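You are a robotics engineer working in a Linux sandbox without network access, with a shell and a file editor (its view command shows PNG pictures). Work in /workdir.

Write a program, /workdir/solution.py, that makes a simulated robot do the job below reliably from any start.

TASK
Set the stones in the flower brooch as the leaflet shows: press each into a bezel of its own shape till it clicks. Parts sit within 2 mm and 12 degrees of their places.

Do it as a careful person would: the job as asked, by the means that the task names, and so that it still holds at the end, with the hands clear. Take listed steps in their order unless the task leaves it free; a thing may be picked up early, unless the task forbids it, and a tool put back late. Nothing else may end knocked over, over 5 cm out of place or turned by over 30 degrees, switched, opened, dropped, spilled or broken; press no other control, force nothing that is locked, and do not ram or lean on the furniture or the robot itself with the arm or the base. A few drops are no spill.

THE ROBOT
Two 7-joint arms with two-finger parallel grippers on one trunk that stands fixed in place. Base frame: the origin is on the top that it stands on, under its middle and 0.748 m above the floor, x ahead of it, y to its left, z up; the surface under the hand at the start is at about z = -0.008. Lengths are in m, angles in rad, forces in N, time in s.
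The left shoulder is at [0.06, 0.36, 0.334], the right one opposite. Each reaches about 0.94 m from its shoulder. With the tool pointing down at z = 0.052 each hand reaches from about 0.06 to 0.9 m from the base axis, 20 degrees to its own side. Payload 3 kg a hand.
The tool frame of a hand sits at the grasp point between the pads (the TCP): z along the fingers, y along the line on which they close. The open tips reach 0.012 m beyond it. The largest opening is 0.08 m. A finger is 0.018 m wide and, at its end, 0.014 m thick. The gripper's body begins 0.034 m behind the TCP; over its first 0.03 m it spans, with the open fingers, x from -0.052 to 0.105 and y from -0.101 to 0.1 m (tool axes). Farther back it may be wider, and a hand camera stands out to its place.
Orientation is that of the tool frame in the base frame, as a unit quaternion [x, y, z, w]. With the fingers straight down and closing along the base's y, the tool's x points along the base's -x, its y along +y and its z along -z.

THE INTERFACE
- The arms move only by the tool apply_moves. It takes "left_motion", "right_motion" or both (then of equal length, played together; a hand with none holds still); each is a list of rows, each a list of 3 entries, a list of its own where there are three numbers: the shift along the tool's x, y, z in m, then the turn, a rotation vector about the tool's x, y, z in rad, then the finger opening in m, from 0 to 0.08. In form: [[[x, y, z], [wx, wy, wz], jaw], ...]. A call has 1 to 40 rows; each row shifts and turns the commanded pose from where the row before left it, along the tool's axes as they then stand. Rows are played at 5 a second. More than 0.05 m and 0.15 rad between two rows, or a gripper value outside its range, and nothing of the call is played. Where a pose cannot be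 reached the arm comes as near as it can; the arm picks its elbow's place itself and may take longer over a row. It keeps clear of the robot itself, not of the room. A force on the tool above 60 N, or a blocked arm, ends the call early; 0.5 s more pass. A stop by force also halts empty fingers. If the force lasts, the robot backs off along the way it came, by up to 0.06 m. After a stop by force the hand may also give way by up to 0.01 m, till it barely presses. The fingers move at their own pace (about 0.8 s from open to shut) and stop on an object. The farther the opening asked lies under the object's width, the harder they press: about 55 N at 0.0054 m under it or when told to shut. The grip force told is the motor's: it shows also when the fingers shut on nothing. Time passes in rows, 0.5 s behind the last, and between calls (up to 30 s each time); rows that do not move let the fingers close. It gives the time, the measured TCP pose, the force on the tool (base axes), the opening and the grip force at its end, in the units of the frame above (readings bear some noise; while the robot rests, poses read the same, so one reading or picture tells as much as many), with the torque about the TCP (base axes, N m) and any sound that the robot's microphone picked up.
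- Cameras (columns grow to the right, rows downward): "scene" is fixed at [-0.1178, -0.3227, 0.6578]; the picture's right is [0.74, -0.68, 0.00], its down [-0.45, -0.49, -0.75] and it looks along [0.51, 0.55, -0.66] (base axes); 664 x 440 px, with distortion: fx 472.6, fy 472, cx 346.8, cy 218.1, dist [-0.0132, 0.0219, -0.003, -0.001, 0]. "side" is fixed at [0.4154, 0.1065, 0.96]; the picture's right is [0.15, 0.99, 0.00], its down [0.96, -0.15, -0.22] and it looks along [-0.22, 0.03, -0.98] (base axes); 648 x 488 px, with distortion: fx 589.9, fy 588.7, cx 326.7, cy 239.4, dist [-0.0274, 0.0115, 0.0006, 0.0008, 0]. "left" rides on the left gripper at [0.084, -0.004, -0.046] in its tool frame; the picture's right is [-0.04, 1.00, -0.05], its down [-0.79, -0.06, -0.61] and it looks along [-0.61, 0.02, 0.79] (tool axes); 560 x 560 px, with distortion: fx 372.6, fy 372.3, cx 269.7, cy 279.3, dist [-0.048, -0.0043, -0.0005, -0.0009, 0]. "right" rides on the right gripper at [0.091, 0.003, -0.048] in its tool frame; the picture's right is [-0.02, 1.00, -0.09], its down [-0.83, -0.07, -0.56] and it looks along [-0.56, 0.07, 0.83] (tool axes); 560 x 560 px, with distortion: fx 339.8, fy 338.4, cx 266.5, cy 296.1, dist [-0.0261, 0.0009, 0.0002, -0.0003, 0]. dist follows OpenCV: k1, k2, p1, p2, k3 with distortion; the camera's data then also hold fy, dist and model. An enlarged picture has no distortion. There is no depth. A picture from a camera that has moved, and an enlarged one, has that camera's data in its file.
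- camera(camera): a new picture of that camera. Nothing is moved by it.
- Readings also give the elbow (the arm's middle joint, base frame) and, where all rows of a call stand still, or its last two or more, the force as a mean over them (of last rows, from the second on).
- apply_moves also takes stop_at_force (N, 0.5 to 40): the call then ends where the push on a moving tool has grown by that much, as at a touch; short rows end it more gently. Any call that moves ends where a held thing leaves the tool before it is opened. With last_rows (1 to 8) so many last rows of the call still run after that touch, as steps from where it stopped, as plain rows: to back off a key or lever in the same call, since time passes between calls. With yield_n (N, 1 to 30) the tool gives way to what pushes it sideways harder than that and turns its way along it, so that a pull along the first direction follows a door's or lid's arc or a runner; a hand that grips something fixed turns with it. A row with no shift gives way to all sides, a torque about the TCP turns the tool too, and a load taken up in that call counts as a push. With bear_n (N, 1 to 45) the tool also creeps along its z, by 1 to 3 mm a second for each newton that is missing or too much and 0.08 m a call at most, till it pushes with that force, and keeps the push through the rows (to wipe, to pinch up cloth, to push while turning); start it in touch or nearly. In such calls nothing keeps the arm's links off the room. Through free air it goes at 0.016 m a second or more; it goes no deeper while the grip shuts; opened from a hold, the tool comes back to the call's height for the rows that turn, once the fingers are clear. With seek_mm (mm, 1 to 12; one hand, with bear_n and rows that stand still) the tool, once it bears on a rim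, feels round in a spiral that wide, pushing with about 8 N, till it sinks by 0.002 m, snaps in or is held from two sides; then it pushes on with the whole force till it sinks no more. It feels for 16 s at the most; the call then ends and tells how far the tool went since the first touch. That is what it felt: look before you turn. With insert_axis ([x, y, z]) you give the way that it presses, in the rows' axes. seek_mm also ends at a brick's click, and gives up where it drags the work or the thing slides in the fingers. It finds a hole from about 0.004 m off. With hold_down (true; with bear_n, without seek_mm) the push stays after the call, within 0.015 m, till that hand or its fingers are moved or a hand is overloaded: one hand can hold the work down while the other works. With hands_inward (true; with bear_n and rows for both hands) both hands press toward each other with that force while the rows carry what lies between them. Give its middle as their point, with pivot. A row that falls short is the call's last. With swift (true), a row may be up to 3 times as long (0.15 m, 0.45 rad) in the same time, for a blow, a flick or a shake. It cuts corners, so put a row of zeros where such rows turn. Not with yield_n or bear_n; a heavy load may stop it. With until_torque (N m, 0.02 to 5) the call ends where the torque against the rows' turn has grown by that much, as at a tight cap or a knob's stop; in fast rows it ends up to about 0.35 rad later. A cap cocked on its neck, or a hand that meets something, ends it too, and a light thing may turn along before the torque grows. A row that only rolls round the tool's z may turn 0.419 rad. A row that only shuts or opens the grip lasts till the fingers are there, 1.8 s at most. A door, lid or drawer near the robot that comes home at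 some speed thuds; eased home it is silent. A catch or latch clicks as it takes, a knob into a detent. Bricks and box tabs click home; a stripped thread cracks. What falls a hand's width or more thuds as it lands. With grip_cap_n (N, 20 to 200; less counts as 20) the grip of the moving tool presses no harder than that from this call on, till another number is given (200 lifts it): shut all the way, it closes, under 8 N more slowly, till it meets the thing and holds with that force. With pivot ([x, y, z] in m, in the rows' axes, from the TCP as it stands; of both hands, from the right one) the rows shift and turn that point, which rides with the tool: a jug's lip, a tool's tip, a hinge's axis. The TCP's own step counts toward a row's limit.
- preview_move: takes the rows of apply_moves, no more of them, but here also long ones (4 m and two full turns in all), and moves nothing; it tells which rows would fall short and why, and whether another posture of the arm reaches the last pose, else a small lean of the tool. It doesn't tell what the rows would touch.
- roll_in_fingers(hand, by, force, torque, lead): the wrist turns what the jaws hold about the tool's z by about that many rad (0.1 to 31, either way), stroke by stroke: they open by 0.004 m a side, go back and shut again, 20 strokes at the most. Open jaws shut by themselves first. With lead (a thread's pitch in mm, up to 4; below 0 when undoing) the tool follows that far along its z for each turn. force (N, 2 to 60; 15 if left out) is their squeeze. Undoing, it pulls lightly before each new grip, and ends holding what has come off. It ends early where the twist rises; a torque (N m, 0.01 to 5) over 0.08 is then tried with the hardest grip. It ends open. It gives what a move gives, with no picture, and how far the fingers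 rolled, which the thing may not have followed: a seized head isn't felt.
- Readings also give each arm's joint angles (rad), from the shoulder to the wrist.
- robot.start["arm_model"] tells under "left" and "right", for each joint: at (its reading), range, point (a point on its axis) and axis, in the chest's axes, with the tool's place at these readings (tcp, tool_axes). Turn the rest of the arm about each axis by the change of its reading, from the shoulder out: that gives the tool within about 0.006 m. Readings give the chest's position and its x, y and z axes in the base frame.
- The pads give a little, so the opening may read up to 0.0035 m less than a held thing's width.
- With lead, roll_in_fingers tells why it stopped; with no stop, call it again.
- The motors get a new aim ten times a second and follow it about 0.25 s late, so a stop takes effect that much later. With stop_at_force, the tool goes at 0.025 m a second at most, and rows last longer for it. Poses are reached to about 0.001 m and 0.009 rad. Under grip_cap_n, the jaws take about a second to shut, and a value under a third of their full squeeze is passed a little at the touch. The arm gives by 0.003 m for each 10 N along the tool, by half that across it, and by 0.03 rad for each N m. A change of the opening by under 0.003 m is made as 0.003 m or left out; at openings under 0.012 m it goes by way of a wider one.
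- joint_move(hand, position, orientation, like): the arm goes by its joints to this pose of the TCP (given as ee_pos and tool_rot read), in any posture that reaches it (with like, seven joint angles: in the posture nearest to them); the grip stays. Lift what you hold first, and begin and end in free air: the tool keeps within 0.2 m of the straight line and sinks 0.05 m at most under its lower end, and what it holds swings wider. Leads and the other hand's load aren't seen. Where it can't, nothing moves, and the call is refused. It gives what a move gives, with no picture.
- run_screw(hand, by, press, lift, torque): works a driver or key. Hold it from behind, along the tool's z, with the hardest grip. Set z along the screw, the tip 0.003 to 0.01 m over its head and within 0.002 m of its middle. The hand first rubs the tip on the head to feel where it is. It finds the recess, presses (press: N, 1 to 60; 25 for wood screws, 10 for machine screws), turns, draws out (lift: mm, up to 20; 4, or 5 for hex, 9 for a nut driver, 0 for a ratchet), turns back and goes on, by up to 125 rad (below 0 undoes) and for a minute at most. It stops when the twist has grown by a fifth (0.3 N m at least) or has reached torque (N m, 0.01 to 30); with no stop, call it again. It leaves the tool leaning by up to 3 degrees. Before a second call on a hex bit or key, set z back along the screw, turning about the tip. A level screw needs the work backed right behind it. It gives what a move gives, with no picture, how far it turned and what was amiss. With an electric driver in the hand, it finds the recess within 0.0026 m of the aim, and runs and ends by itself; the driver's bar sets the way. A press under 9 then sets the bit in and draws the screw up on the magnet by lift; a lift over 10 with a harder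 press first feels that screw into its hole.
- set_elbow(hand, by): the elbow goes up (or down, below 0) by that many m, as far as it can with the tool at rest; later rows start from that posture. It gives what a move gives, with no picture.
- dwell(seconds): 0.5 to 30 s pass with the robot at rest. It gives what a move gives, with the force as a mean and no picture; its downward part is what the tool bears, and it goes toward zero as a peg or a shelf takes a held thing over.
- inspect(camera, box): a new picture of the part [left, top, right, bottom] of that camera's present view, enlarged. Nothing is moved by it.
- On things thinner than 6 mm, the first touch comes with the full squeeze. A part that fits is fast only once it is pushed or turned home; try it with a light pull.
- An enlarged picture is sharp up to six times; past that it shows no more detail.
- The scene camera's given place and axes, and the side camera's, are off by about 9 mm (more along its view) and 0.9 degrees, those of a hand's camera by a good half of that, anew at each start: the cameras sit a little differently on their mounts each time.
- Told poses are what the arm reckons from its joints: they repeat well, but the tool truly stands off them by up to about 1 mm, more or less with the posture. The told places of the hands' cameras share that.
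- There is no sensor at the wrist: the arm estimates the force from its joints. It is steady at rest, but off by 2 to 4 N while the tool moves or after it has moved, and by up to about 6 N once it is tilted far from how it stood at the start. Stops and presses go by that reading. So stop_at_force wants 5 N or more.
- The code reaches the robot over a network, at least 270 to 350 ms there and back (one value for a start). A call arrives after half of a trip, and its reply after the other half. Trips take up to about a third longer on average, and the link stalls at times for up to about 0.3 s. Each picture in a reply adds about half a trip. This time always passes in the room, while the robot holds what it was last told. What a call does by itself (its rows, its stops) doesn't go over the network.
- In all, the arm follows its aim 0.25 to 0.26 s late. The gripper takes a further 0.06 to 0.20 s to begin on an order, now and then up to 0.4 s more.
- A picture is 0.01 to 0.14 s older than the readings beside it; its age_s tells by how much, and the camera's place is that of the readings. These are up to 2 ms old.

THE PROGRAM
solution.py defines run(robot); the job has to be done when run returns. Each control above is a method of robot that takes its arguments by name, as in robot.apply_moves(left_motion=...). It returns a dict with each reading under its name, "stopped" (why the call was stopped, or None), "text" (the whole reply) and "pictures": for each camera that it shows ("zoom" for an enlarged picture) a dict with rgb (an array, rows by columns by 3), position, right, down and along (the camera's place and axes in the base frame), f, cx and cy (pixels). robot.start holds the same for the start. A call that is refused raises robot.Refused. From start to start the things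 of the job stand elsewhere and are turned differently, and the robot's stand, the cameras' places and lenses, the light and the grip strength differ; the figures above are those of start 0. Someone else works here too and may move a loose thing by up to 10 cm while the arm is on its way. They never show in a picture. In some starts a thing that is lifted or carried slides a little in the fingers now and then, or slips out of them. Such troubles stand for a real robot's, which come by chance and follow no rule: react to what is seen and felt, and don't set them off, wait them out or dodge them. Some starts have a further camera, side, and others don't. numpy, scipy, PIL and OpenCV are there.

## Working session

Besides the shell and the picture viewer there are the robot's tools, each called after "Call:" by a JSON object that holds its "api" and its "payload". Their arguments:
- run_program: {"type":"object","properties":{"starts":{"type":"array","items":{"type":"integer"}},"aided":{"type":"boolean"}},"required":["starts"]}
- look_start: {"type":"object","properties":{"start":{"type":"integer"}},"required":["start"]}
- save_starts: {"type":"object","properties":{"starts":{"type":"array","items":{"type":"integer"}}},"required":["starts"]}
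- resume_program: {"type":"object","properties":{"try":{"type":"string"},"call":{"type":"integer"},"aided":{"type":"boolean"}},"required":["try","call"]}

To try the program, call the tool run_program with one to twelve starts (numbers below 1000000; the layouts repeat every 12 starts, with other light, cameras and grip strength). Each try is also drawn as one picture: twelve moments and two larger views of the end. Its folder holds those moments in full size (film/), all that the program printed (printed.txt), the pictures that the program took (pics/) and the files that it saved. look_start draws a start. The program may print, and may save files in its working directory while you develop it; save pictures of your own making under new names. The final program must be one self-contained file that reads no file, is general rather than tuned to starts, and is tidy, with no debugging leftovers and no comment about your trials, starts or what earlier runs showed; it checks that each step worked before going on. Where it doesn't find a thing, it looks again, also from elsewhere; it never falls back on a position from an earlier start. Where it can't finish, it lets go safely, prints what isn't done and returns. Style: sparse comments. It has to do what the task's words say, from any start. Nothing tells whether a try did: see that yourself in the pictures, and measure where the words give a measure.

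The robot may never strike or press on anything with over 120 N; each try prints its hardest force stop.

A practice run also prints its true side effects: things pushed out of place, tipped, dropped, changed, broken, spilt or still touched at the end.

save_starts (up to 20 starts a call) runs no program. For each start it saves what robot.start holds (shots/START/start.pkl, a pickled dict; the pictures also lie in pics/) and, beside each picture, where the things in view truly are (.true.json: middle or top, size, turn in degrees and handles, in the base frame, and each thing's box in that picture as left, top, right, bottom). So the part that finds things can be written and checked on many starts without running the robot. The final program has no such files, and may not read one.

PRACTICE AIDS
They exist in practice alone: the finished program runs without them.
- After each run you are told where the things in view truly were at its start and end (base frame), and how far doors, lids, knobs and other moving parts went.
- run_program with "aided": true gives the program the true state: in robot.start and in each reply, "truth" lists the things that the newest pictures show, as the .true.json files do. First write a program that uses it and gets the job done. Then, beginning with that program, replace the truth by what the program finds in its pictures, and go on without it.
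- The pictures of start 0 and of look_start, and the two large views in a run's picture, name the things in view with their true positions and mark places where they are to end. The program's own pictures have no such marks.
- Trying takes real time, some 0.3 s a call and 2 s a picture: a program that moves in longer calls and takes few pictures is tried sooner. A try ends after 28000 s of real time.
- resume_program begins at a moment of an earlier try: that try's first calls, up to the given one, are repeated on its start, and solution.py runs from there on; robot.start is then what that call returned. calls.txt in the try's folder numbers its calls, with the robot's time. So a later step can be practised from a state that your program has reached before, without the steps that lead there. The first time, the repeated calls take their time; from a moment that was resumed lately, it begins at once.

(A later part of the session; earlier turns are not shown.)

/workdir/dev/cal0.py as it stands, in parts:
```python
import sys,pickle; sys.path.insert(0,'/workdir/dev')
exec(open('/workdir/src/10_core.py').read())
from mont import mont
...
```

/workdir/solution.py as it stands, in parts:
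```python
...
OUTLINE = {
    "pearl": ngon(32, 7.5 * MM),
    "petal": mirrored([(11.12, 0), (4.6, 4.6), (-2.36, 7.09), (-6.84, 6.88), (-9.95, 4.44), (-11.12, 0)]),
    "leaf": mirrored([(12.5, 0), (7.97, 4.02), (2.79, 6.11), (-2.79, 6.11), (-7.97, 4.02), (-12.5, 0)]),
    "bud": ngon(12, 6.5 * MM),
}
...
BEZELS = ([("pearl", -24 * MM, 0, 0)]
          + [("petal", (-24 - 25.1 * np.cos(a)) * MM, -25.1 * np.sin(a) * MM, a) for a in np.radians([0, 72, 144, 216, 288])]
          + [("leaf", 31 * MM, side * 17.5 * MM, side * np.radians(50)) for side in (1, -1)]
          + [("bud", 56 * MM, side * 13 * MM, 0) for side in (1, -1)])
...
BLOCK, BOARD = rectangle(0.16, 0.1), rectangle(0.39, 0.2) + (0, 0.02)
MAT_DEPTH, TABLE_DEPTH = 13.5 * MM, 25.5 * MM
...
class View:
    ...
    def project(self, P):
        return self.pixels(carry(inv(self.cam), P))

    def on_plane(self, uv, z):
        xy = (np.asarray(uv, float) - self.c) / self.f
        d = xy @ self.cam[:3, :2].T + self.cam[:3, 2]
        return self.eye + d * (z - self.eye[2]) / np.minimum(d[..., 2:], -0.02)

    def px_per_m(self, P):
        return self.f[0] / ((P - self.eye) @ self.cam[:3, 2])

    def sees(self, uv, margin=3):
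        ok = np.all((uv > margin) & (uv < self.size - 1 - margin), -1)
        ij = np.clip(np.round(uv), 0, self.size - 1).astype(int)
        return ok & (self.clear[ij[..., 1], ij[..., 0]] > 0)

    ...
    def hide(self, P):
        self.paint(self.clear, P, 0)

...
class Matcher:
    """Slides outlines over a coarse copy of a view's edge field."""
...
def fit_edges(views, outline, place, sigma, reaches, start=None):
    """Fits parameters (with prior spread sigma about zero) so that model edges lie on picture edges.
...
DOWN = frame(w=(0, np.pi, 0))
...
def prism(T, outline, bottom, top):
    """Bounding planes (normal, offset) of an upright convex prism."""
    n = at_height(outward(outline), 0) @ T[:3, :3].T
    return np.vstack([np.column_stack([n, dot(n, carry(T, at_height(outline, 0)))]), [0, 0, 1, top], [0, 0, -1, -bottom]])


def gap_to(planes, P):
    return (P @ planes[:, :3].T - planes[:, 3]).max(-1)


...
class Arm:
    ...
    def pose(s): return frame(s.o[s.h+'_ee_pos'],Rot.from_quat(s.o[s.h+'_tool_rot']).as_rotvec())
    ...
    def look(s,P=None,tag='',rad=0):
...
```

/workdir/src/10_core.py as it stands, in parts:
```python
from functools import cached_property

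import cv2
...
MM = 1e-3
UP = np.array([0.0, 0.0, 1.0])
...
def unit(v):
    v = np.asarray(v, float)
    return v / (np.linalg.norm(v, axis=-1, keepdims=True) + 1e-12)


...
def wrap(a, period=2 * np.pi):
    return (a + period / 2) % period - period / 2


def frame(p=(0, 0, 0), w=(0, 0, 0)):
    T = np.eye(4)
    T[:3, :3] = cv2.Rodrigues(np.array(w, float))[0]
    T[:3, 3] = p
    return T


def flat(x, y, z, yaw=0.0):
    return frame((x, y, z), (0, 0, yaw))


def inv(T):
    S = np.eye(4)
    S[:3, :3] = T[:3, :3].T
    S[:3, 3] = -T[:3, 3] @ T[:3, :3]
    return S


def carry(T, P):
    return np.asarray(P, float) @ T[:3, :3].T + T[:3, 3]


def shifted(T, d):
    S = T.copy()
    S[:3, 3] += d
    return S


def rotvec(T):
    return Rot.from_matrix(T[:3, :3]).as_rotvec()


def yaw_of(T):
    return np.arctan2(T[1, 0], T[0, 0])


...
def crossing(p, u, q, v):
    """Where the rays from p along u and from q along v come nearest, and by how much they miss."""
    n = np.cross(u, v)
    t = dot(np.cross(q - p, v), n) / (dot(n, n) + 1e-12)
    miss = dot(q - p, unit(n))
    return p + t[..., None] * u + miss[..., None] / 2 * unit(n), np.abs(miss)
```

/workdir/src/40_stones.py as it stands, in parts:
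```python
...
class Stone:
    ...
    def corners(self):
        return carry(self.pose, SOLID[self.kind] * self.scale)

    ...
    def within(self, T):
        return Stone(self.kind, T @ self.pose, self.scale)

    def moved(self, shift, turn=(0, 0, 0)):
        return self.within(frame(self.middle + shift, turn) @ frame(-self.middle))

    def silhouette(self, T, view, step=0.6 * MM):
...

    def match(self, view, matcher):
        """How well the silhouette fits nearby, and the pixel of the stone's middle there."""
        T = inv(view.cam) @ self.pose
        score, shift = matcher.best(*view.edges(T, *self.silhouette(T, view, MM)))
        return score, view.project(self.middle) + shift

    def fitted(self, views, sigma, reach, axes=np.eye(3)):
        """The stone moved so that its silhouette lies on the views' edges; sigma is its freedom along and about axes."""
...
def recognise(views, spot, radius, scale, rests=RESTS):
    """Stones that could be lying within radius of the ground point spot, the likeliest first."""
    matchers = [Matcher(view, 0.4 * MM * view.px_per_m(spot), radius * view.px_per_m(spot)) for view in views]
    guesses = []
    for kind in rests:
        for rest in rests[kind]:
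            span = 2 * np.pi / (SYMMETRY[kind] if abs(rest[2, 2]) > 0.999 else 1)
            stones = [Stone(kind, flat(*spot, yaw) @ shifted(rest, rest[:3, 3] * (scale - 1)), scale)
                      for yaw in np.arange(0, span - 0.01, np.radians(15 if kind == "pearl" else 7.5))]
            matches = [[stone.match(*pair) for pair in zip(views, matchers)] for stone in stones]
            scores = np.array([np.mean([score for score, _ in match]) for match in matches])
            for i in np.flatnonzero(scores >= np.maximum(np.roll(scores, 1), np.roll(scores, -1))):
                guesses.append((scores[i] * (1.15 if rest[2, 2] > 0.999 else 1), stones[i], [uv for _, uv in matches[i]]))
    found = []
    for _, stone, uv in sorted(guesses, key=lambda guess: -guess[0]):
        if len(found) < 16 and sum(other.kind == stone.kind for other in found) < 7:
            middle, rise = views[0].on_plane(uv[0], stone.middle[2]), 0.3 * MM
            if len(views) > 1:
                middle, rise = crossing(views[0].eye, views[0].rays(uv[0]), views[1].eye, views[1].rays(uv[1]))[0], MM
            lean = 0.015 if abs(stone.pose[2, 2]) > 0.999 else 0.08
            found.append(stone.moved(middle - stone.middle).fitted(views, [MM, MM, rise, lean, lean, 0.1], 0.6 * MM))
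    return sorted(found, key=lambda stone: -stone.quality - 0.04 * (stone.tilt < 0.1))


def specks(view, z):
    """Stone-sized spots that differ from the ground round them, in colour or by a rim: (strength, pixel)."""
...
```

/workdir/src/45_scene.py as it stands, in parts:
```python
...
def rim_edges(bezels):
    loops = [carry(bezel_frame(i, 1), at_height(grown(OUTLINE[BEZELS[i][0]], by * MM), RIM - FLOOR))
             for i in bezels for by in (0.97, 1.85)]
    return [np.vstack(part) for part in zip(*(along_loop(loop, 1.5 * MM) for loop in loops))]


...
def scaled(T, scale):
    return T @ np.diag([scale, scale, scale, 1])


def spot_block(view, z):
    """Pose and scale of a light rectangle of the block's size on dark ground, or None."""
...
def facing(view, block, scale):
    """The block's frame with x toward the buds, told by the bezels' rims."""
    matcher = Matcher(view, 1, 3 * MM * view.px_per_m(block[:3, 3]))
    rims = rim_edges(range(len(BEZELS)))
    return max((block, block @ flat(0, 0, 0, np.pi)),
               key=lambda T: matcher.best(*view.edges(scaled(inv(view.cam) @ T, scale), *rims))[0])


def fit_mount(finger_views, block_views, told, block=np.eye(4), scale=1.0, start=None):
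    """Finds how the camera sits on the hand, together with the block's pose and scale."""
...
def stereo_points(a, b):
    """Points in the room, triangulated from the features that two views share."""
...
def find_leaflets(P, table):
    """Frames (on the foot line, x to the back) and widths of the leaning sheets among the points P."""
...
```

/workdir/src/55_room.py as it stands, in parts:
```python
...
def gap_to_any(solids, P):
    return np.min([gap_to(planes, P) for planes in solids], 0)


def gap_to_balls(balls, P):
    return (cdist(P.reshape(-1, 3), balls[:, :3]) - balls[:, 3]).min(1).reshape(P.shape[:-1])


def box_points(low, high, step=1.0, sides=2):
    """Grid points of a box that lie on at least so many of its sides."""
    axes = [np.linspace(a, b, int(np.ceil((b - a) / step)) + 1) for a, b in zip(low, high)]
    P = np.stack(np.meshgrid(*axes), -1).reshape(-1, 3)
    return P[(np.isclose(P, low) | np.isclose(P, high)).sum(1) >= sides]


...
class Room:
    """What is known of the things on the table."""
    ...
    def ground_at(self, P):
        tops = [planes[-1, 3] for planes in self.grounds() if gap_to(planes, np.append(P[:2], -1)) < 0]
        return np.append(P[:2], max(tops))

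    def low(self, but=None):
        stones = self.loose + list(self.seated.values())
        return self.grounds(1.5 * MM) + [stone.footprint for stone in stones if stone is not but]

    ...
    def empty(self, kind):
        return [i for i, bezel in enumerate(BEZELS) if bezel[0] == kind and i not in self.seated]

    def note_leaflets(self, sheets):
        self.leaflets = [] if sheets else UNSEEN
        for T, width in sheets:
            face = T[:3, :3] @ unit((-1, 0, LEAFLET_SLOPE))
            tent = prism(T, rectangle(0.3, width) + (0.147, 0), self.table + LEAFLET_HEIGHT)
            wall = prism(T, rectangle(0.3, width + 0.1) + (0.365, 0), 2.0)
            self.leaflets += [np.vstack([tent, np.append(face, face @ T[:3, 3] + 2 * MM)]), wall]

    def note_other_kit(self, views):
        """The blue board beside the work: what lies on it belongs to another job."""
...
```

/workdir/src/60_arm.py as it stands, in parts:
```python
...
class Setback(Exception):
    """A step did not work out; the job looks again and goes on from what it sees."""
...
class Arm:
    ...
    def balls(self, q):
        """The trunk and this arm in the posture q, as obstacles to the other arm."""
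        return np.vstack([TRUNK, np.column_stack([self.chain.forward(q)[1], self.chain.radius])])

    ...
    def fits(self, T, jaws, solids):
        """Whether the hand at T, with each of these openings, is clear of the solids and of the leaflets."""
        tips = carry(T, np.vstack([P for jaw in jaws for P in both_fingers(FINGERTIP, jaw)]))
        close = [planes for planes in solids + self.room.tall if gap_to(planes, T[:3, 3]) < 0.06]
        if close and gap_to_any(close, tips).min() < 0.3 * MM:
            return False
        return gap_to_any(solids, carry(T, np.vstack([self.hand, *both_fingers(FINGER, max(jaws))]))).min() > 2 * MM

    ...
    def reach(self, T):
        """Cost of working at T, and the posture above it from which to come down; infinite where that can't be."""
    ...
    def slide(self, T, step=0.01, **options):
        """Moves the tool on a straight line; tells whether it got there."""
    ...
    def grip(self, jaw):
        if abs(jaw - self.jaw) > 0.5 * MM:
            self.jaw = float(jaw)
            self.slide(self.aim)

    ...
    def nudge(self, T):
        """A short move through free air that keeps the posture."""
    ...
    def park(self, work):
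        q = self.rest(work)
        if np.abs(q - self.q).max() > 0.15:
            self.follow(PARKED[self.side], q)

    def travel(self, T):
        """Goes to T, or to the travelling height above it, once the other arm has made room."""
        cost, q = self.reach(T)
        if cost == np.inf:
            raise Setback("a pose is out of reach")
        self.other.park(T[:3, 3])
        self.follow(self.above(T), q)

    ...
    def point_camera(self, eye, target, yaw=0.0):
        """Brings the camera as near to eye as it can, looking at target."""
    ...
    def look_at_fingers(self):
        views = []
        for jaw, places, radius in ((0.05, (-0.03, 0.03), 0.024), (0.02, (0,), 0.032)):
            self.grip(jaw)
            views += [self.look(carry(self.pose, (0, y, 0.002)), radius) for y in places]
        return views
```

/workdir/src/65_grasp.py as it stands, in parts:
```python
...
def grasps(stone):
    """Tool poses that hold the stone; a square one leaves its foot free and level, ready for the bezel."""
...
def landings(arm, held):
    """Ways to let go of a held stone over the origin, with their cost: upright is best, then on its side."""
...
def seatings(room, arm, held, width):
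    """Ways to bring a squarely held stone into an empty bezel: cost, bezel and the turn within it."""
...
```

```bash
cd /workdir && python - <<'E'
s=open('/workdir/src/40_stones.py').read()
s=s.replace('''    def match(self, view, matcher):
        """How well the silhouette fits nearby, and the pixel of the stone's middle there."""
        T = inv(view.cam) @ self.pose
        score, shift = matcher.best(*view.edges(T, *self.silhouette(T, view, MM)))
        return score, view.project(self.middle) + shift
''','''    def match(self, views, matchers):
        """How well the silhouette fits nearby, and where the stone's middle is then."""
        middle, scores, rays = self.middle, [], []
        for view, matcher in zip(views, matchers):
            T = inv(view.cam) @ shifted(self.pose, middle - self.middle)
            score, shift = matcher.best(*view.edges(T, *self.silhouette(T, view, MM)))
            middle = view.on_plane(view.project(middle) + shift, middle[2])
            scores.append(score)
            rays += [view.eye, unit(middle - view.eye)]
        return np.mean(scores), crossing(*rays)[0] if len(views) == 2 else middle
''').replace('''    matchers = [Matcher(view, 0.4 * MM * view.px_per_m(spot), radius * view.px_per_m(spot)) for view in views]
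''','''    matchers = [Matcher(view, 0.4 * MM * view.px_per_m(spot), r * view.px_per_m(spot)) for view, r in zip(views, (radius, 8 * MM))]
''').replace('''            matches = [[stone.match(*pair) for pair in zip(views, matchers)] for stone in stones]
            scores = np.array([np.mean([score for score, _ in match]) for match in matches])
''','''            scores, middles = zip(*(stone.match(views, matchers) for stone in stones))
''').replace("stones[i], [uv for _, uv in matches[i]]))","stones[i], middles[i]))").replace("for _, stone, uv in","for _, stone, middle in").replace('''            middle, rise = views[0].on_plane(uv[0], stone.middle[2]), 0.3 * MM
            if len(views) > 1:
                middle, rise = crossing(views[0].eye, views[0].rays(uv[0]), views[1].eye, views[1].rays(uv[1]))[0], MM
            lean = 0.015 if''','''            rise = MM if len(views) == 2 else 0.3 * MM
            lean = 0.015 if''')
open('/workdir/src/40_stones.py','w').write(s)
s=open('/workdir/src/10_core.py').read()
s=s.replace("from functools import cached_property\n","from collections import namedtuple\nfrom functools import cached_property\nfrom itertools import product\n")
open('/workdir/src/10_core.py','w').write(s)
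E
cat > src/70_job.py <<'E'


# ---------------------------------------------------------------- the job

OVERVIEWS = np.array([(0.3, 0.14, 0.55), (0.3, -0.05, 0.55), (0.28, 0.3, 0.45), (0.35, -0.25, 0.55)])
SURVEY_EYES = np.array([(0, -0.08, 0.5), (0.06, 0.08, 0.45), (-0.08, 0, 0.45), (0.05, -0.2, 0.45)])
SURE, PLAUSIBLE = 0.76, 0.48


class Job:
    def __init__(self, robot):
        self.room = Room()
        self.right, self.left = self.arms = [Arm(robot, side, self.room) for side in ("right", "left")]
        self.right.other, self.left.other = self.left, self.right
        self.holder = self.held = self.grasp = None
        self.ready, self.surveys = False, 0
        self.dice = np.random.default_rng(0)

    # -- getting to know the place

    def prepare(self):
        room, right, left = self.room, self.right, self.left
        for arm in self.arms:
            arm.slide(shifted(arm.aim, max(0, 0.38 - arm.aim[2, 3]) * UP), 0.04)
        for arm in (left, right):
            arm.park(OVERVIEWS[0])
            arm.mount = arm.told
            fingers = arm.look_at_fingers()
            arm.mount, _, _, share = fit_mount(fingers, [], arm.told)
            if share < 0.4:
                raise Setback("a hand camera could not be calibrated")
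        block, scale = self.find_block(0.02)
        views = [right.look(block[:3, 3], 0.11)]
        block = facing(views[0], block, scale)
        _, room.block, room.scale, _ = fit_mount(fingers, views, right.told, block, scale, right.mount)
        ahead = self.look_ahead()
        self.note_surroundings(ahead)
        for side in (1, -1):
            right.point_camera(carry(block, (side * 0.11, -0.03, 0.17)), block[:3, 3], yaw_of(block) + np.pi / 2 + side * 1.3)
            views.append(right.look(block[:3, 3], 0.1))
        right.mount, room.block, room.scale, share = fit_mount(fingers, views, right.told, room.block, room.scale, right.mount)
        if share < 0.6:
            raise Setback("the brooch's block could not be measured")
        room.table = room.block[2, 3] - TABLE_DEPTH * room.scale
        for view in ahead:
            view.cam = view.tool @ right.mount
        self.note_surroundings(ahead)
        self.ready = True

    def find_block(self, z):
        self.right.grip(0.08)
        for eye in OVERVIEWS:
            self.right.point_camera(eye, eye * (1, 1, 0) + (0.07, 0, 0))
            found = spot_block(self.right.look(), z)
            if found:
                return found
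        raise Setback("the brooch is not in sight")

    def look_ahead(self):
        views = []
        for y in self.room.block[1, 3] + np.array([-0.3, -0.14, 0.03]):
            self.right.point_camera(np.array([0.3, y, 0.52]), np.array([0.5, y, 0]))
            views.append(self.right.look())
        return views

    def note_surroundings(self, views):
        points = np.vstack([stereo_points(views[i - 1], view) for i, view in enumerate(views)])
        self.room.note_leaflets(find_leaflets(points, self.room.table))
        self.room.note_other_kit(views[:1])

    def track_block(self, views, reach):
        """The block's pose as these views show it, or None where it isn't near its last place."""
        room = self.room
        for view, stone in product(views, room.seated.values()):
            view.hide(stone.corners)
        edges = [np.vstack(parts) for parts in zip(BLOCK_EDGES, rim_edges(range(len(BEZELS))))]
        reach *= views[0].px_per_m(room.block[:3, 3])

        def place(x, view):
            return scaled(inv(view.cam) @ room.block @ frame(x[:3], x[3:]), room.scale)

        sigma = [5 * MM, 5 * MM, 0.7 * MM, 0.002, 0.002, 0.05]
        x, share = fit_edges(views[:1], lambda T, view: BLOCK_EDGES, place, sigma, [max(21, reach), 14, 8, 5, 3])
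        x, _ = fit_edges(views, lambda T, view: edges, place, sigma, [3, 2, 2], x)
        if share < 0.5:
            return None
        seen = room.block @ frame(x[:3], x[3:])
        level = flat(*seen[:2, 3], room.block[2, 3], yaw_of(seen))
        room.seated = {i: stone.within(level @ inv(room.block)) for i, stone in room.seated.items()}
        room.block = level
        return seen

    def survey(self, kind):
        """Looks the table over for loose stones, each time from another place."""
        room, arm = self.room, self.right
        thorough = self.surveys > 0
        centre = carry(room.block, (0, 0.02, 0)) * (1, 1, 0)
        eye = centre + SURVEY_EYES[self.surveys % len(SURVEY_EYES)]
        self.surveys += 1
        arm.rise()
        arm.grip(0.08)
        arm.point_camera(eye, centre + (0.05, 0, 0))
        if self.track_block([arm.look(room.block[:3, 3], 0.12)], 0.02) is None:
            block, _ = self.find_block(room.block[2, 3])
            room.block = block @ flat(0, 0, 0, np.pi * (block[:3, 0] @ room.block[:3, 0] < 0))
            room.seated = {i: Stone(stone.kind, room.seat(i), room.scale) for i, stone in room.seated.items()}
            self.note_surroundings(self.look_ahead())
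            raise Setback("the board has moved")
        spots = []
        for x, y in product((-0.22, -0.03, 0.16), (-0.315, -0.105, 0.105, 0.315) if thorough else (-0.21, 0, 0.21)):
            view = arm.look(centre + (x, y, 0), 0.125)
            spots += [(strength, self.ground_seen(view, uv)) for strength, uv in specks(view, room.table) if view.sees(uv, 12)]
        room.loose, visited = [], []
        for strength, spot in sorted(spots, key=lambda pair: -pair[0]):
            if strength < (0.12 if thorough else 0.2) or len(visited) > 60 or self.all_found():
                break
            known = visited + [stone.middle for stone in room.loose + list(room.seated.values())]
            if self.may_hold_stone(spot, view.eye, thorough) and all(np.linalg.norm((spot - p)[:2]) > 0.012 for p in known):
                visited.append(spot)
                self.note_stone(recognise([arm.look(spot, 0.03)], spot, 0.011, room.scale)[0])

    def ground_seen(self, view, uv):
        """The ground under a stone that shows at the pixel uv."""
        room = self.room
        for z in (room.block[2, 3], room.block[2, 3] - MAT_DEPTH * room.scale, room.table):
            spot = room.ground_at(view.on_plane(uv, z + 5 * MM))
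            if spot[2] > z - MM:
                return spot

    def may_hold_stone(self, spot, eye, thorough):
        room = self.room
        ray = spot + np.outer((0.01, 0.04, 0.08, 0.14, 0.2), unit(eye - spot))
        return ((thorough or spot[2] < room.block[2, 3] - MM) and spot[0] > -0.1
                and gap_to_any(room.tall + room.other_kit, np.vstack([ray, spot - MM * UP])).min() > 0
                and gap_to_balls(self.left.balls(self.left.q), ray).min() > -0.01)

    def note_stone(self, stone):
        room = self.room
        twins = [other for other in room.loose if np.linalg.norm((other.middle - stone.middle)[:2]) < 0.011]
        if (stone.quality < max([PLAUSIBLE] + [twin.quality for twin in twins])
                or any(np.linalg.norm(other.middle - stone.middle) < 8 * MM for other in room.seated.values())):
            return False
        room.loose = [other for other in room.loose if other not in twins] + [stone]
        return True

    def all_found(self):
        return all(sum(stone.kind == kind and stone.quality > SURE for stone in self.room.loose) >= len(self.room.empty(kind))
                   for kind in OUTLINE)

    # -- one stone

    def viewpoint(self, stone, views):
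        """An arm and a tool pose for a close, unhindered look, from another side than the views so far."""
        solids, level = self.room.low(but=stone), self.room.level
        best = (np.inf, None, None)
        stands = ((0, 0, 0), (0.05, 0, 1.0), (-0.06, 0.03, 1.0), (0.06, 0.08, 2.0), (-0.13, 0.08, 2.5))
        for arm, (ahead, lift, cost), yaw in product(self.arms, stands, np.radians(np.arange(0, 360, 30))):
            T = flat(*stone.middle[:2], level + lift, yaw + stone.tries) @ DOWN @ flat(-ahead, 0, 0)
            sight = unit((T @ arm.mount)[:3, 3] - stone.middle)
            cost += 2 * (arm is self.left) + self.dice.uniform(0, 0.5 * stone.tries)
            cost += 3 * (gap_to_any(solids, stone.corners[::3, None] + np.outer((0.008, 0.014, 0.024), sight)).min() < -MM)
            if cost + 0.5 < best[0] and all(sight @ unit(view.eye - stone.middle) < 0.77 for view in views):
                best = min(best, (cost + arm.reach(T)[0], arm, T), key=lambda option: option[0])
        if best[0] == np.inf:
            raise Setback("no place to look at a stone from")
        return best[1:]

    def examine(self, stone):
        """Finds the stone's kind and pose from two close views."""
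        room, views = self.room, []
        room.loose.remove(stone)
        for _ in range(2):
            arm, T = self.viewpoint(stone, views)
            arm.travel(T)
            arm.grip(0.05)
            views.append(arm.look(stone.middle, 0.032))
        for seen in recognise(views, np.append(stone.middle[:2], stone.bottom), 0.017, room.scale):
            if seen.bottom > room.ground_at(seen.middle)[2] - 3.5 * MM and self.note_stone(seen):
                seen.tries, seen.quality = stone.tries, max(seen.quality, SURE + 0.01)
                return seen
        raise Setback("no stone lies where one was expected")

    def choose_grasp(self, stone):
        """An arm and a grasp: one that can go straight to the bezel, or else the best for laying the stone down anew."""
        solids, choices = self.room.low(but=stone), list(grasps(stone))

        def cheapest(options, onward):
            best = (np.inf, None, None)
            options = [(cost + 2 * (arm is self.left) + self.dice.uniform(0, 0.3 * stone.tries), arm, grasp)
                       for cost, arm, grasp in options]
            for cost, arm, grasp in sorted(options, key=lambda option: option[0]):
                if cost + 0.7 < best[0] and arm.fits(grasp.tool, (grasp.width, grasp.width + PLAY), solids):
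                    cost += arm.reach(grasp.tool)[0]
                    if cost + 0.3 < best[0]:
                        best = min(best, (cost + onward(arm, grasp), arm, grasp), key=lambda option: option[0])
            return best

        def seating(arm, grasp):
            return min([way[0] for way in seatings(self.room, arm, stone.within(inv(grasp.tool)), grasp.width)], default=np.inf)

        best = cheapest([(grasp.cost, arm, grasp) for arm, grasp in product(self.arms, choices) if grasp.square], seating)
        if best[0] < 10 + 3 * stone.tries:
            return best[1:]
        cost, arm, grasp = cheapest([(grasp.cost + landings(arm, stone.within(inv(grasp.tool)))[0][0], arm, grasp)
                                     for arm, grasp in product(self.arms, choices)], lambda arm, grasp: 0)
        return arm, grasp and grasp._replace(square=False)

    def pick(self, arm, stone, grasp):
        arm.travel(grasp.tool)
        arm.grip(grasp.width + PLAY)
        arm.nudge(shifted(grasp.tool, NEAR))
        seen = stone.fitted([arm.look(stone.middle, 0.028)], [3 * MM, 3 * MM, 0.3 * MM, 0.01, 0.01, 0.05], 4 * MM)
        T = grasp.tool
        if seen.quality > 0.4:
            T = shifted(T, (seen.middle - stone.middle) * (1, 1, 0))
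        elif stone.tries < 2:
            raise Setback("the stone is no longer under the hand")
        arm.slide(shifted(T, arm.aim[:3, 3] - arm.pose[:3, 3]), 4 * MM, stop_at_force=8)
        if np.linalg.norm(arm.pose[:3, 3] - T[:3, 3]) > 2 * MM:
            raise Setback("the fingers did not get round the stone")
        arm.grip(0)
        if abs(arm.width - grasp.width + 1.5 * MM) > 3.5 * MM:
            arm.grip(grasp.width + PLAY)
            raise Setback("the fingers did not close on the stone")
        self.room.loose.remove(stone)
        self.holder, self.held, self.grasp = arm, stone.within(inv(grasp.tool)), grasp
        self.held.tries = stone.tries
        arm.rise()
        self.check_hold()

    def check_hold(self):
        if self.holder.width < 0.5 * self.grasp.width:
            self.let_go(0)
            raise Setback("the stone slipped out of the fingers")

    def let_go(self, jaw):
        """Opens to jaw and counts the stone as lying below."""
        arm, stone = self.holder, self.held.within(self.holder.pose)
        stone = stone.moved((self.room.ground_at(stone.middle)[2] - stone.bottom) * UP)
        stone.quality, stone.tries = 2.0, self.held.tries
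        self.room.loose.append(stone)
        self.holder = self.held = None
        arm.grip(jaw)

    def free_spots(self):
        """Places on the mat where a stone can be taken from all sides, the best first."""
        room, s = self.room, self.room.scale
        spots = carry(room.block, box_points((-0.175, -0.06, -MAT_DEPTH), (0.175, 0.1, -MAT_DEPTH), 0.015, 0) * s)
        space = np.minimum(gap_to_any([planes for planes in room.low() if planes[-1, 3] > spots[0, 2] + MM], spots), 0.05)
        inset = np.minimum(-gap_to(prism(room.block, BOARD * s, 1), spots), 0.04)
        headroom = np.minimum(gap_to_any(room.leaflets, spots + 0.06 * UP), 0.13)
        right, left = (np.linalg.norm((spots - arm.chain.shoulder)[:, :2], axis=1) for arm in self.arms)
        merit = 3 * space + 2 * inset + headroom - np.maximum(right, 0.62) + np.minimum(left, 0.3)
        chosen = []
        for spot in spots[np.argsort(-merit)]:
            if all(np.linalg.norm(spot - other) > 0.03 for other in chosen):
                chosen.append(spot)
        return chosen[:12]

    def lay_down(self):
        """Lays the held stone on a free spot, turned as far upright as the hand can."""
        arm, solids = self.holder, self.room.low()
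        best = (np.inf, None)
        for (cost, T), (rank, spot) in product(landings(arm, self.held), enumerate(self.free_spots())):
            for yaw in np.radians(np.arange(0, 360, 20)):
                place = flat(*spot, yaw) @ T
                if cost + 0.3 * rank + 0.7 < best[0] and arm.fits(place, (self.grasp.width + 2 * PLAY,), solids):
                    best = min(best, (cost + 0.3 * rank + arm.reach(place)[0], place), key=lambda option: option[0])
        self.set_down(self.grasp.tool if best[0] == np.inf else best[1])

    def set_down(self, T):
        arm = self.holder
        arm.travel(T)
        arm.nudge(shifted(T, NEAR))
        self.check_hold()
        arm.slide(shifted(T, arm.aim[:3, 3] - arm.pose[:3, 3]), 3 * MM, stop_at_force=6)
        self.let_go(self.grasp.width + PLAY)
        arm.rise()

    def press(self):
        """Brings the held stone over a bezel, lines it up by sight and presses it home."""
        room, arm, held = self.room, self.holder, self.held
        ways = seatings(room, arm, held, self.grasp.width)
        if not ways:
            raise Setback("no bezel is in reach")
        _, i, turn = ways[0]
        T = room.seat(i) @ turn @ inv(held.pose)
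        arm.travel(T)
        for attempt in range(4):
            self.check_hold()
            arm.nudge(shifted(T, 0.013 * UP))
            T = self.line_up(i, turn)
            if self.push_home(T, attempt):
                break
        else:
            raise Setback("the stone did not click into its bezel")
        self.holder = self.held = None
        room.seated[i] = Stone(held.kind, room.seat(i) @ turn, room.scale)
        self.surveys = 0
        arm.grip(self.grasp.width + 4 * MM)
        arm.rise()

    def line_up(self, i, turn):
        """The tool pose that puts the held stone, as it now sits in the fingers, into bezel i."""
        arm = self.holder
        expected = self.held.within(arm.pose)
        wide, close = arm.look(), arm.look(expected.middle, 0.022)
        self.check_hold()
        expected = self.held.within(close.tool)
        stone = expected.fitted([close], [MM, 0.3 * MM, MM, 0.01, 0.05, 0.02], 3 * MM, close.tool[:3, :3])
        wide.hide(stone.corners)
        block = self.track_block([wide], 6 * MM)
        if block is None:
            raise Setback("the brooch is not where it was")
        if stone.quality < 0.35 or stone.tilt > 0.14:
            raise Setback("the stone has shifted in the fingers")
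        seat = self.room.seat(i, block) @ turn
        twist = wrap(yaw_of(seat) - yaw_of(stone.pose))
        return flat(*seat[:3, 3], twist * (abs(twist) > 0.02)) @ frame(-stone.pose[:3, 3]) @ shifted(arm.aim, close.tool[:3, 3] - arm.aim[:3, 3])

    def push_home(self, T, attempt):
        arm = self.holder
        over = shifted(T, 4.5 * MM * UP)
        for _ in range(2):
            if np.linalg.norm(arm.pose[:3, 3] - over[:3, 3]) > 0.4 * MM:
                arm.slide(shifted(over, arm.aim[:3, 3] - arm.pose[:3, 3]), 3 * MM, stop_at_force=10)
        for force in (12, 24, 38):
            arm.slide(shifted(arm.aim, (T[2, 3] - arm.pose[2, 3] - 0.4 * force * MM) * UP), 0.8 * MM, stop_at_force=force)
            if "snap" in arm.heard or "click" in arm.heard:
                return True
            if arm.pose[2, 3] > T[2, 3] + 1.5 * MM and force > 12 * attempt:
                break
        arm.slide(shifted(arm.aim, 8 * MM * UP))
        return False

    # -- all of them

    def advance(self, kind):
        """Takes one step toward setting a stone of this kind."""
        room = self.room
        if not self.ready:
            return self.prepare()
        if self.held:
            self.check_hold()
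            return self.lay_down()
        likely = [stone for stone in room.loose if stone.kind == kind or stone.quality < SURE]
        if not likely:
            return self.survey(kind)
        stone = self.examine(max(likely, key=lambda stone: stone.quality + 0.2 * (stone.kind == kind) - 0.1 * stone.tries))
        if stone.kind != kind:
            return
        arm, grasp = self.choose_grasp(stone)
        stone.tries += 1
        if not grasp:
            raise Setback("the stone can't be taken where it lies")
        self.pick(arm, stone, grasp)
        if grasp.square:
            self.press()

    def work(self):
        for kind, *_ in BEZELS:
            count = len(self.room.seated)
            for _ in range(20):
                try:
                    self.advance(kind)
                except Setback as setback:
                    print(f"{kind}: {setback}")
                if len(self.room.seated) > count:
                    break
            else:
                return

    def finish(self):
        for arm in self.arms:
            try:
                if arm is self.holder:
                    arm.slide(shifted(arm.aim, (self.room.table - arm.aim[2, 3]) * UP), 3 * MM, stop_at_force=6)
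                    self.let_go(self.grasp.width + PLAY)
                arm.park(OVERVIEWS[0])
            except Setback as setback:
                print(f"{arm.side} arm not parked: {setback}")
        missing = [bezel[0] for i, bezel in enumerate(BEZELS) if i not in self.room.seated]
        print("not set: " + ", ".join(missing) if missing else "all stones are set")


def run(robot):
    job = Job(robot)
    job.work()
    job.finish()
E
cat > dev/debug.py <<'E'


# ======== DEV ONLY
import pickle as _pk, time as _tm, traceback as _tb
np.set_printoptions(precision=2,suppress=True,linewidth=220)
_F=None; _V=[]; _S={'t':0,'truth':[],'n':0}; _print=print
def LOG(*a): _print('%5.0f'%_S['t'],*a,file=_F,flush=True)
def print(*a): LOG('PRINT',*a); _S['last']=a; _S['n']+=1
def _st(s): return '%s %s yaw%.0f tilt%.0f q%.2f'%(s.kind,(s.middle*1e3).round(1),np.degrees(yaw_of(s.pose)),np.degrees(s.tilt),s.quality)
def _tr(p):
    c=[t for t in _S['truth'] if 'yaw' in t and np.linalg.norm(np.array(t['centre'])-p)<.02 and 'frame' not in t['name'] and 'board' not in t['name']]
    c.sort(key=lambda t:np.linalg.norm(np.array(t['centre'])-p))
    return '| TRUE %s %s %s %s'%(c[0]['name'],np.array(c[0]['centre'])*1e3,c[0]['yaw'],c[0]['tilt']) if c else ''
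def _T(T): return '%s yaw%.0f lean%.0f roll%.0f'%((T[:3,3]*1e3).round(1),np.degrees(np.arctan2(-T[0,1],T[1,1])),-np.degrees(np.arcsin(T[2,0])),np.degrees(np.arcsin(T[2,1])))
def _wrap(cls,name,after=None,before=None):
    f=getattr(cls,name) if cls else globals()[name]
    def g(*a,**k):
        if before: before(*a,**k)
        t=_tm.process_time(); r=f(*a,**k); _S['dt']=_tm.process_time()-t
        if after: after(r,*a,**k)
        return r
    if cls: setattr(cls,name,g)
    else: globals()[name]=g
def _note(ok,arm,o):
    _S['t']=o['t']
    if not ok or o.get('heard'): LOG('  !',arm.side,o.get('stopped'),o.get('heard'),[k for k in o if 'out of reach' in k],'F',arm.force,'at',(arm.pose[:3,3]*1e3).round(1),'w',arm.width)
_wrap(Arm,'note',_note)
def _look(v,arm,*a,**k):
    v.n=len(_V); _V.append(dict(jpg=cv2.imencode('.png',v.rgb,[cv2.IMWRITE_PNG_COMPRESSION,1])[1],f=v.f,c=v.c,tool=v.tool,mount=arm.mount,told=arm.told,jaw=v.jaw,side=arm.side,clear=np.packbits(v.clear),by=[f.name for f in _tb.extract_stack() if f.name not in('g','_look','<listcomp>')][-1],truth=_S['truth'],
        block=arm.room.block,scale=arm.room.scale,point=a[0] if a else None,seated=list(arm.room.seated),held=_S['job'].held and (_S['job'].held.kind,_S['job'].held.pose)))
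_wrap(Arm,'look',_look)
_wrap(Arm,'jump',lambda r,arm,T,q: np.abs(arm.q-q).max()>.2 and LOG('  posture off',arm.side,q,arm.q))
_wrap(Arm,'route',lambda r,arm,q: len(r)>2 and LOG('  route',arm.side,len(r),round(_S['dt'],1)))
_wrap(None,'fit_mount',lambda r,f,b,told,*a: LOG('mount',(inv(told)@r[0])[:3,3]*1e3,rotvec(inv(told)@r[0])*1e3,r[1][:3,3]*1e3,'s%.4f share%.2f'%r[2:],[v.jaw for v in f]))
_wrap(None,'find_leaflets',lambda r,P,t: LOG('leaflets',len(P),[np.r_[T[:2,3]*1e3,np.degrees(yaw_of(T)),w*1e3].round() for T,w in r]))
_wrap(None,'recognise',lambda r,views,*a,**k: r and LOG('  rec v%s'%[v.n for v in views],_st(r[0]),'/',*['%s t%.0f %.2f'%(s.kind,np.degrees(s.tilt),s.quality) for s in r[1:] if s.kind!=r[0].kind or abs(s.tilt-r[0].tilt)>.5][:2],_tr(r[0].middle)))
_wrap(Job,'survey',lambda r,j,*a: LOG('SURVEY',j.surveys,[(s.kind,round(s.quality,2)) for s in j.room.loose]))
_wrap(Job,'examine',lambda r,j,s: LOG('EXAMINED',_st(r)))
_wrap(Job,'choose_grasp',lambda r,j,s,*a: LOG('GRASP',r[1] and (r[0].side,_T(r[1].tool),'w%.1f'%(r[1].width*1e3),bool(r[1].square),'c%.1f'%r[1].cost),'cpu%.1f'%_S['dt']))
_wrap(Job,'pick',lambda r,j,arm,*a: LOG('PICKED w',arm.width,'q',arm.q))
_wrap(Job,'set_down',before=lambda j,T: LOG('SETDOWN',_T(T),_st(j.held.within(T))))
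_wrap(Job,'push_home',lambda r,j,T,*a: LOG('PUSH',r,'end-T',((j.holder.pose-T)[:3,3]*1e3).round(1),'F',j.holder.force,'q',j.holder.q))
def _fit(r,s,views,*a,**k):
    by=[f.name for f in _tb.extract_stack()]
    if 'recognise' not in by: LOG('  fit',by[-3],'v%d'%views[0].n,_st(r),'d(tool)',((r.middle-s.middle)@views[0].tool[:3,:3]*1e3).round(1),_tr(r.middle))
_wrap(Stone,'fitted',_fit)
def _fe(r,views,*a):
    if _tb.extract_stack()[-3].name=='track_block': LOG('  block v%d'%views[0].n,r[0]*1e3,round(r[1],2))
_wrap(None,'fit_edges',_fe)
_wrap(Job,'__init__',before=lambda j,r:_S.update(job=j))
class _R:
    def __init__(s,r): s.r=r
    def __getattr__(s,n): return getattr(s.r,n)
    def inspect(s,**k):
        o=s.r.inspect(**k); _S['truth']=o.get('truth',[]); return o
_run=run
def run(robot):
    global _F
    _F=open('log.txt','w')
    try: _run(_R(robot))
    finally:
        _pk.dump(_V,open('views.pkl','wb')); _print(_S.get('last'),'prints',_S['n'],'views',len(_V),'cpu',round(_tm.process_time()))
E
cat > build.sh <<'E'
cd /workdir; if [ "$1" = final ]; then cat src/*.py > solution.py; else cat src/*.py dev/debug.py $1 > solution.py; fi; python -c "import runpy;runpy.run_path('/workdir/solution.py')"; wc -l solution.py
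E
sh build.sh; df -h /workdir | tail -1; du -sh runs
```

```text
1534 solution.py
/dev/vda        252G  2.3G   79G   3% /
773M	runs
```

Call:
{"api": "run_program", "payload": {"starts": [3], "aided": true}}

```text
start 3: the program ran to its end; ended at 406 s after 266 calls; force stops 0; side effects: none; picture: runs/013_start3/film.png
truly, at the start (base frame, m): blue petal stone middle [0.208, -0.054, 0.015], turned -48.0 degrees; blue petal stone middle [0.206, 0.219, 0.002], turned -53.0 degrees; blue petal stone middle [0.423, 0.212, 0.015], turned -19.0 degrees; blue petal stone middle [0.295, -0.075, 0.015], turned -161.0 degrees; blue petal stone middle [0.115, 0.099, 0.002], turned 146.0 degrees; green leaf stone middle [0.342, -0.092, 0.015], turned 109.0 degrees; green leaf stone middle [0.086, 0.146, 0.002], turned 140.0 degrees; pink bud stone middle [0.397, 0.229, 0.015], turned 141.0 degrees; pink bud stone middle [0.437, 0.057, 0.002], turned -27.0 degrees; brooch pearl middle [0.2, 0.139, 0.004], turned -48.0 degrees; leaflet middle [0.572, 0.078, 0.132], turned -93.0 degrees; leaflet middle [0.603, -0.365, 0.132], turned -94.0 degrees; purple cloth middle [0.519, 0.686, 0.02], its own corners [[0.511, 0.697, -0.003], [0.474, 0.594, 0.009], [0.474, 0.646, 0.053], [0.6, 0.794, -0.003]], 26% lying open; pink tiara crystal middle [0.387, -0.185, 0.013], turned -54.0 degrees
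truly, at the end (base frame, m): blue petal stone middle [0.267, 0.118, 0.032], turned -24.0 degrees; blue petal stone middle [0.206, 0.219, 0.002], turned -53.0 degrees; blue petal stone middle [0.274, 0.088, 0.032], turned 48.0 degrees; blue petal stone middle [0.316, 0.113, 0.032], turned -168.0 degrees; blue petal stone middle [0.304, 0.085, 0.032], turned 121.0 degrees; green leaf stone middle [0.342, -0.09, 0.015], turned 109.0 degrees; green leaf stone middle [0.086, 0.146, 0.002], turned 140.0 degrees; pink bud stone middle [0.397, 0.231, 0.015], turned 141.0 degrees; pink bud stone middle [0.437, 0.057, 0.002], turned -27.0 degrees; brooch pearl middle [0.291, 0.107, 0.033], turned -51.0 degrees; leaflet middle [0.603, -0.365, 0.132], turned -94.0 degrees; green tiara crystal middle [0.384, -0.232, 0.013], turned -74.0 degrees; pink tiara crystal middle [0.387, -0.185, 0.013], turned -54.0 degrees; purple cloth middle [0.519, 0.686, 0.02], its own corners [[0.511, 0.697, -0.003], [0.474, 0.594, 0.009], [0.474, 0.646, 0.053], [0.6, 0.794, -0.003]], 26% lying open; round tiara pearl middle [0.34, -0.23, 0.014], turned -94.0 degrees
('not set: petal, leaf, leaf, bud, bud',) prints 21 views 87 cpu 51
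```

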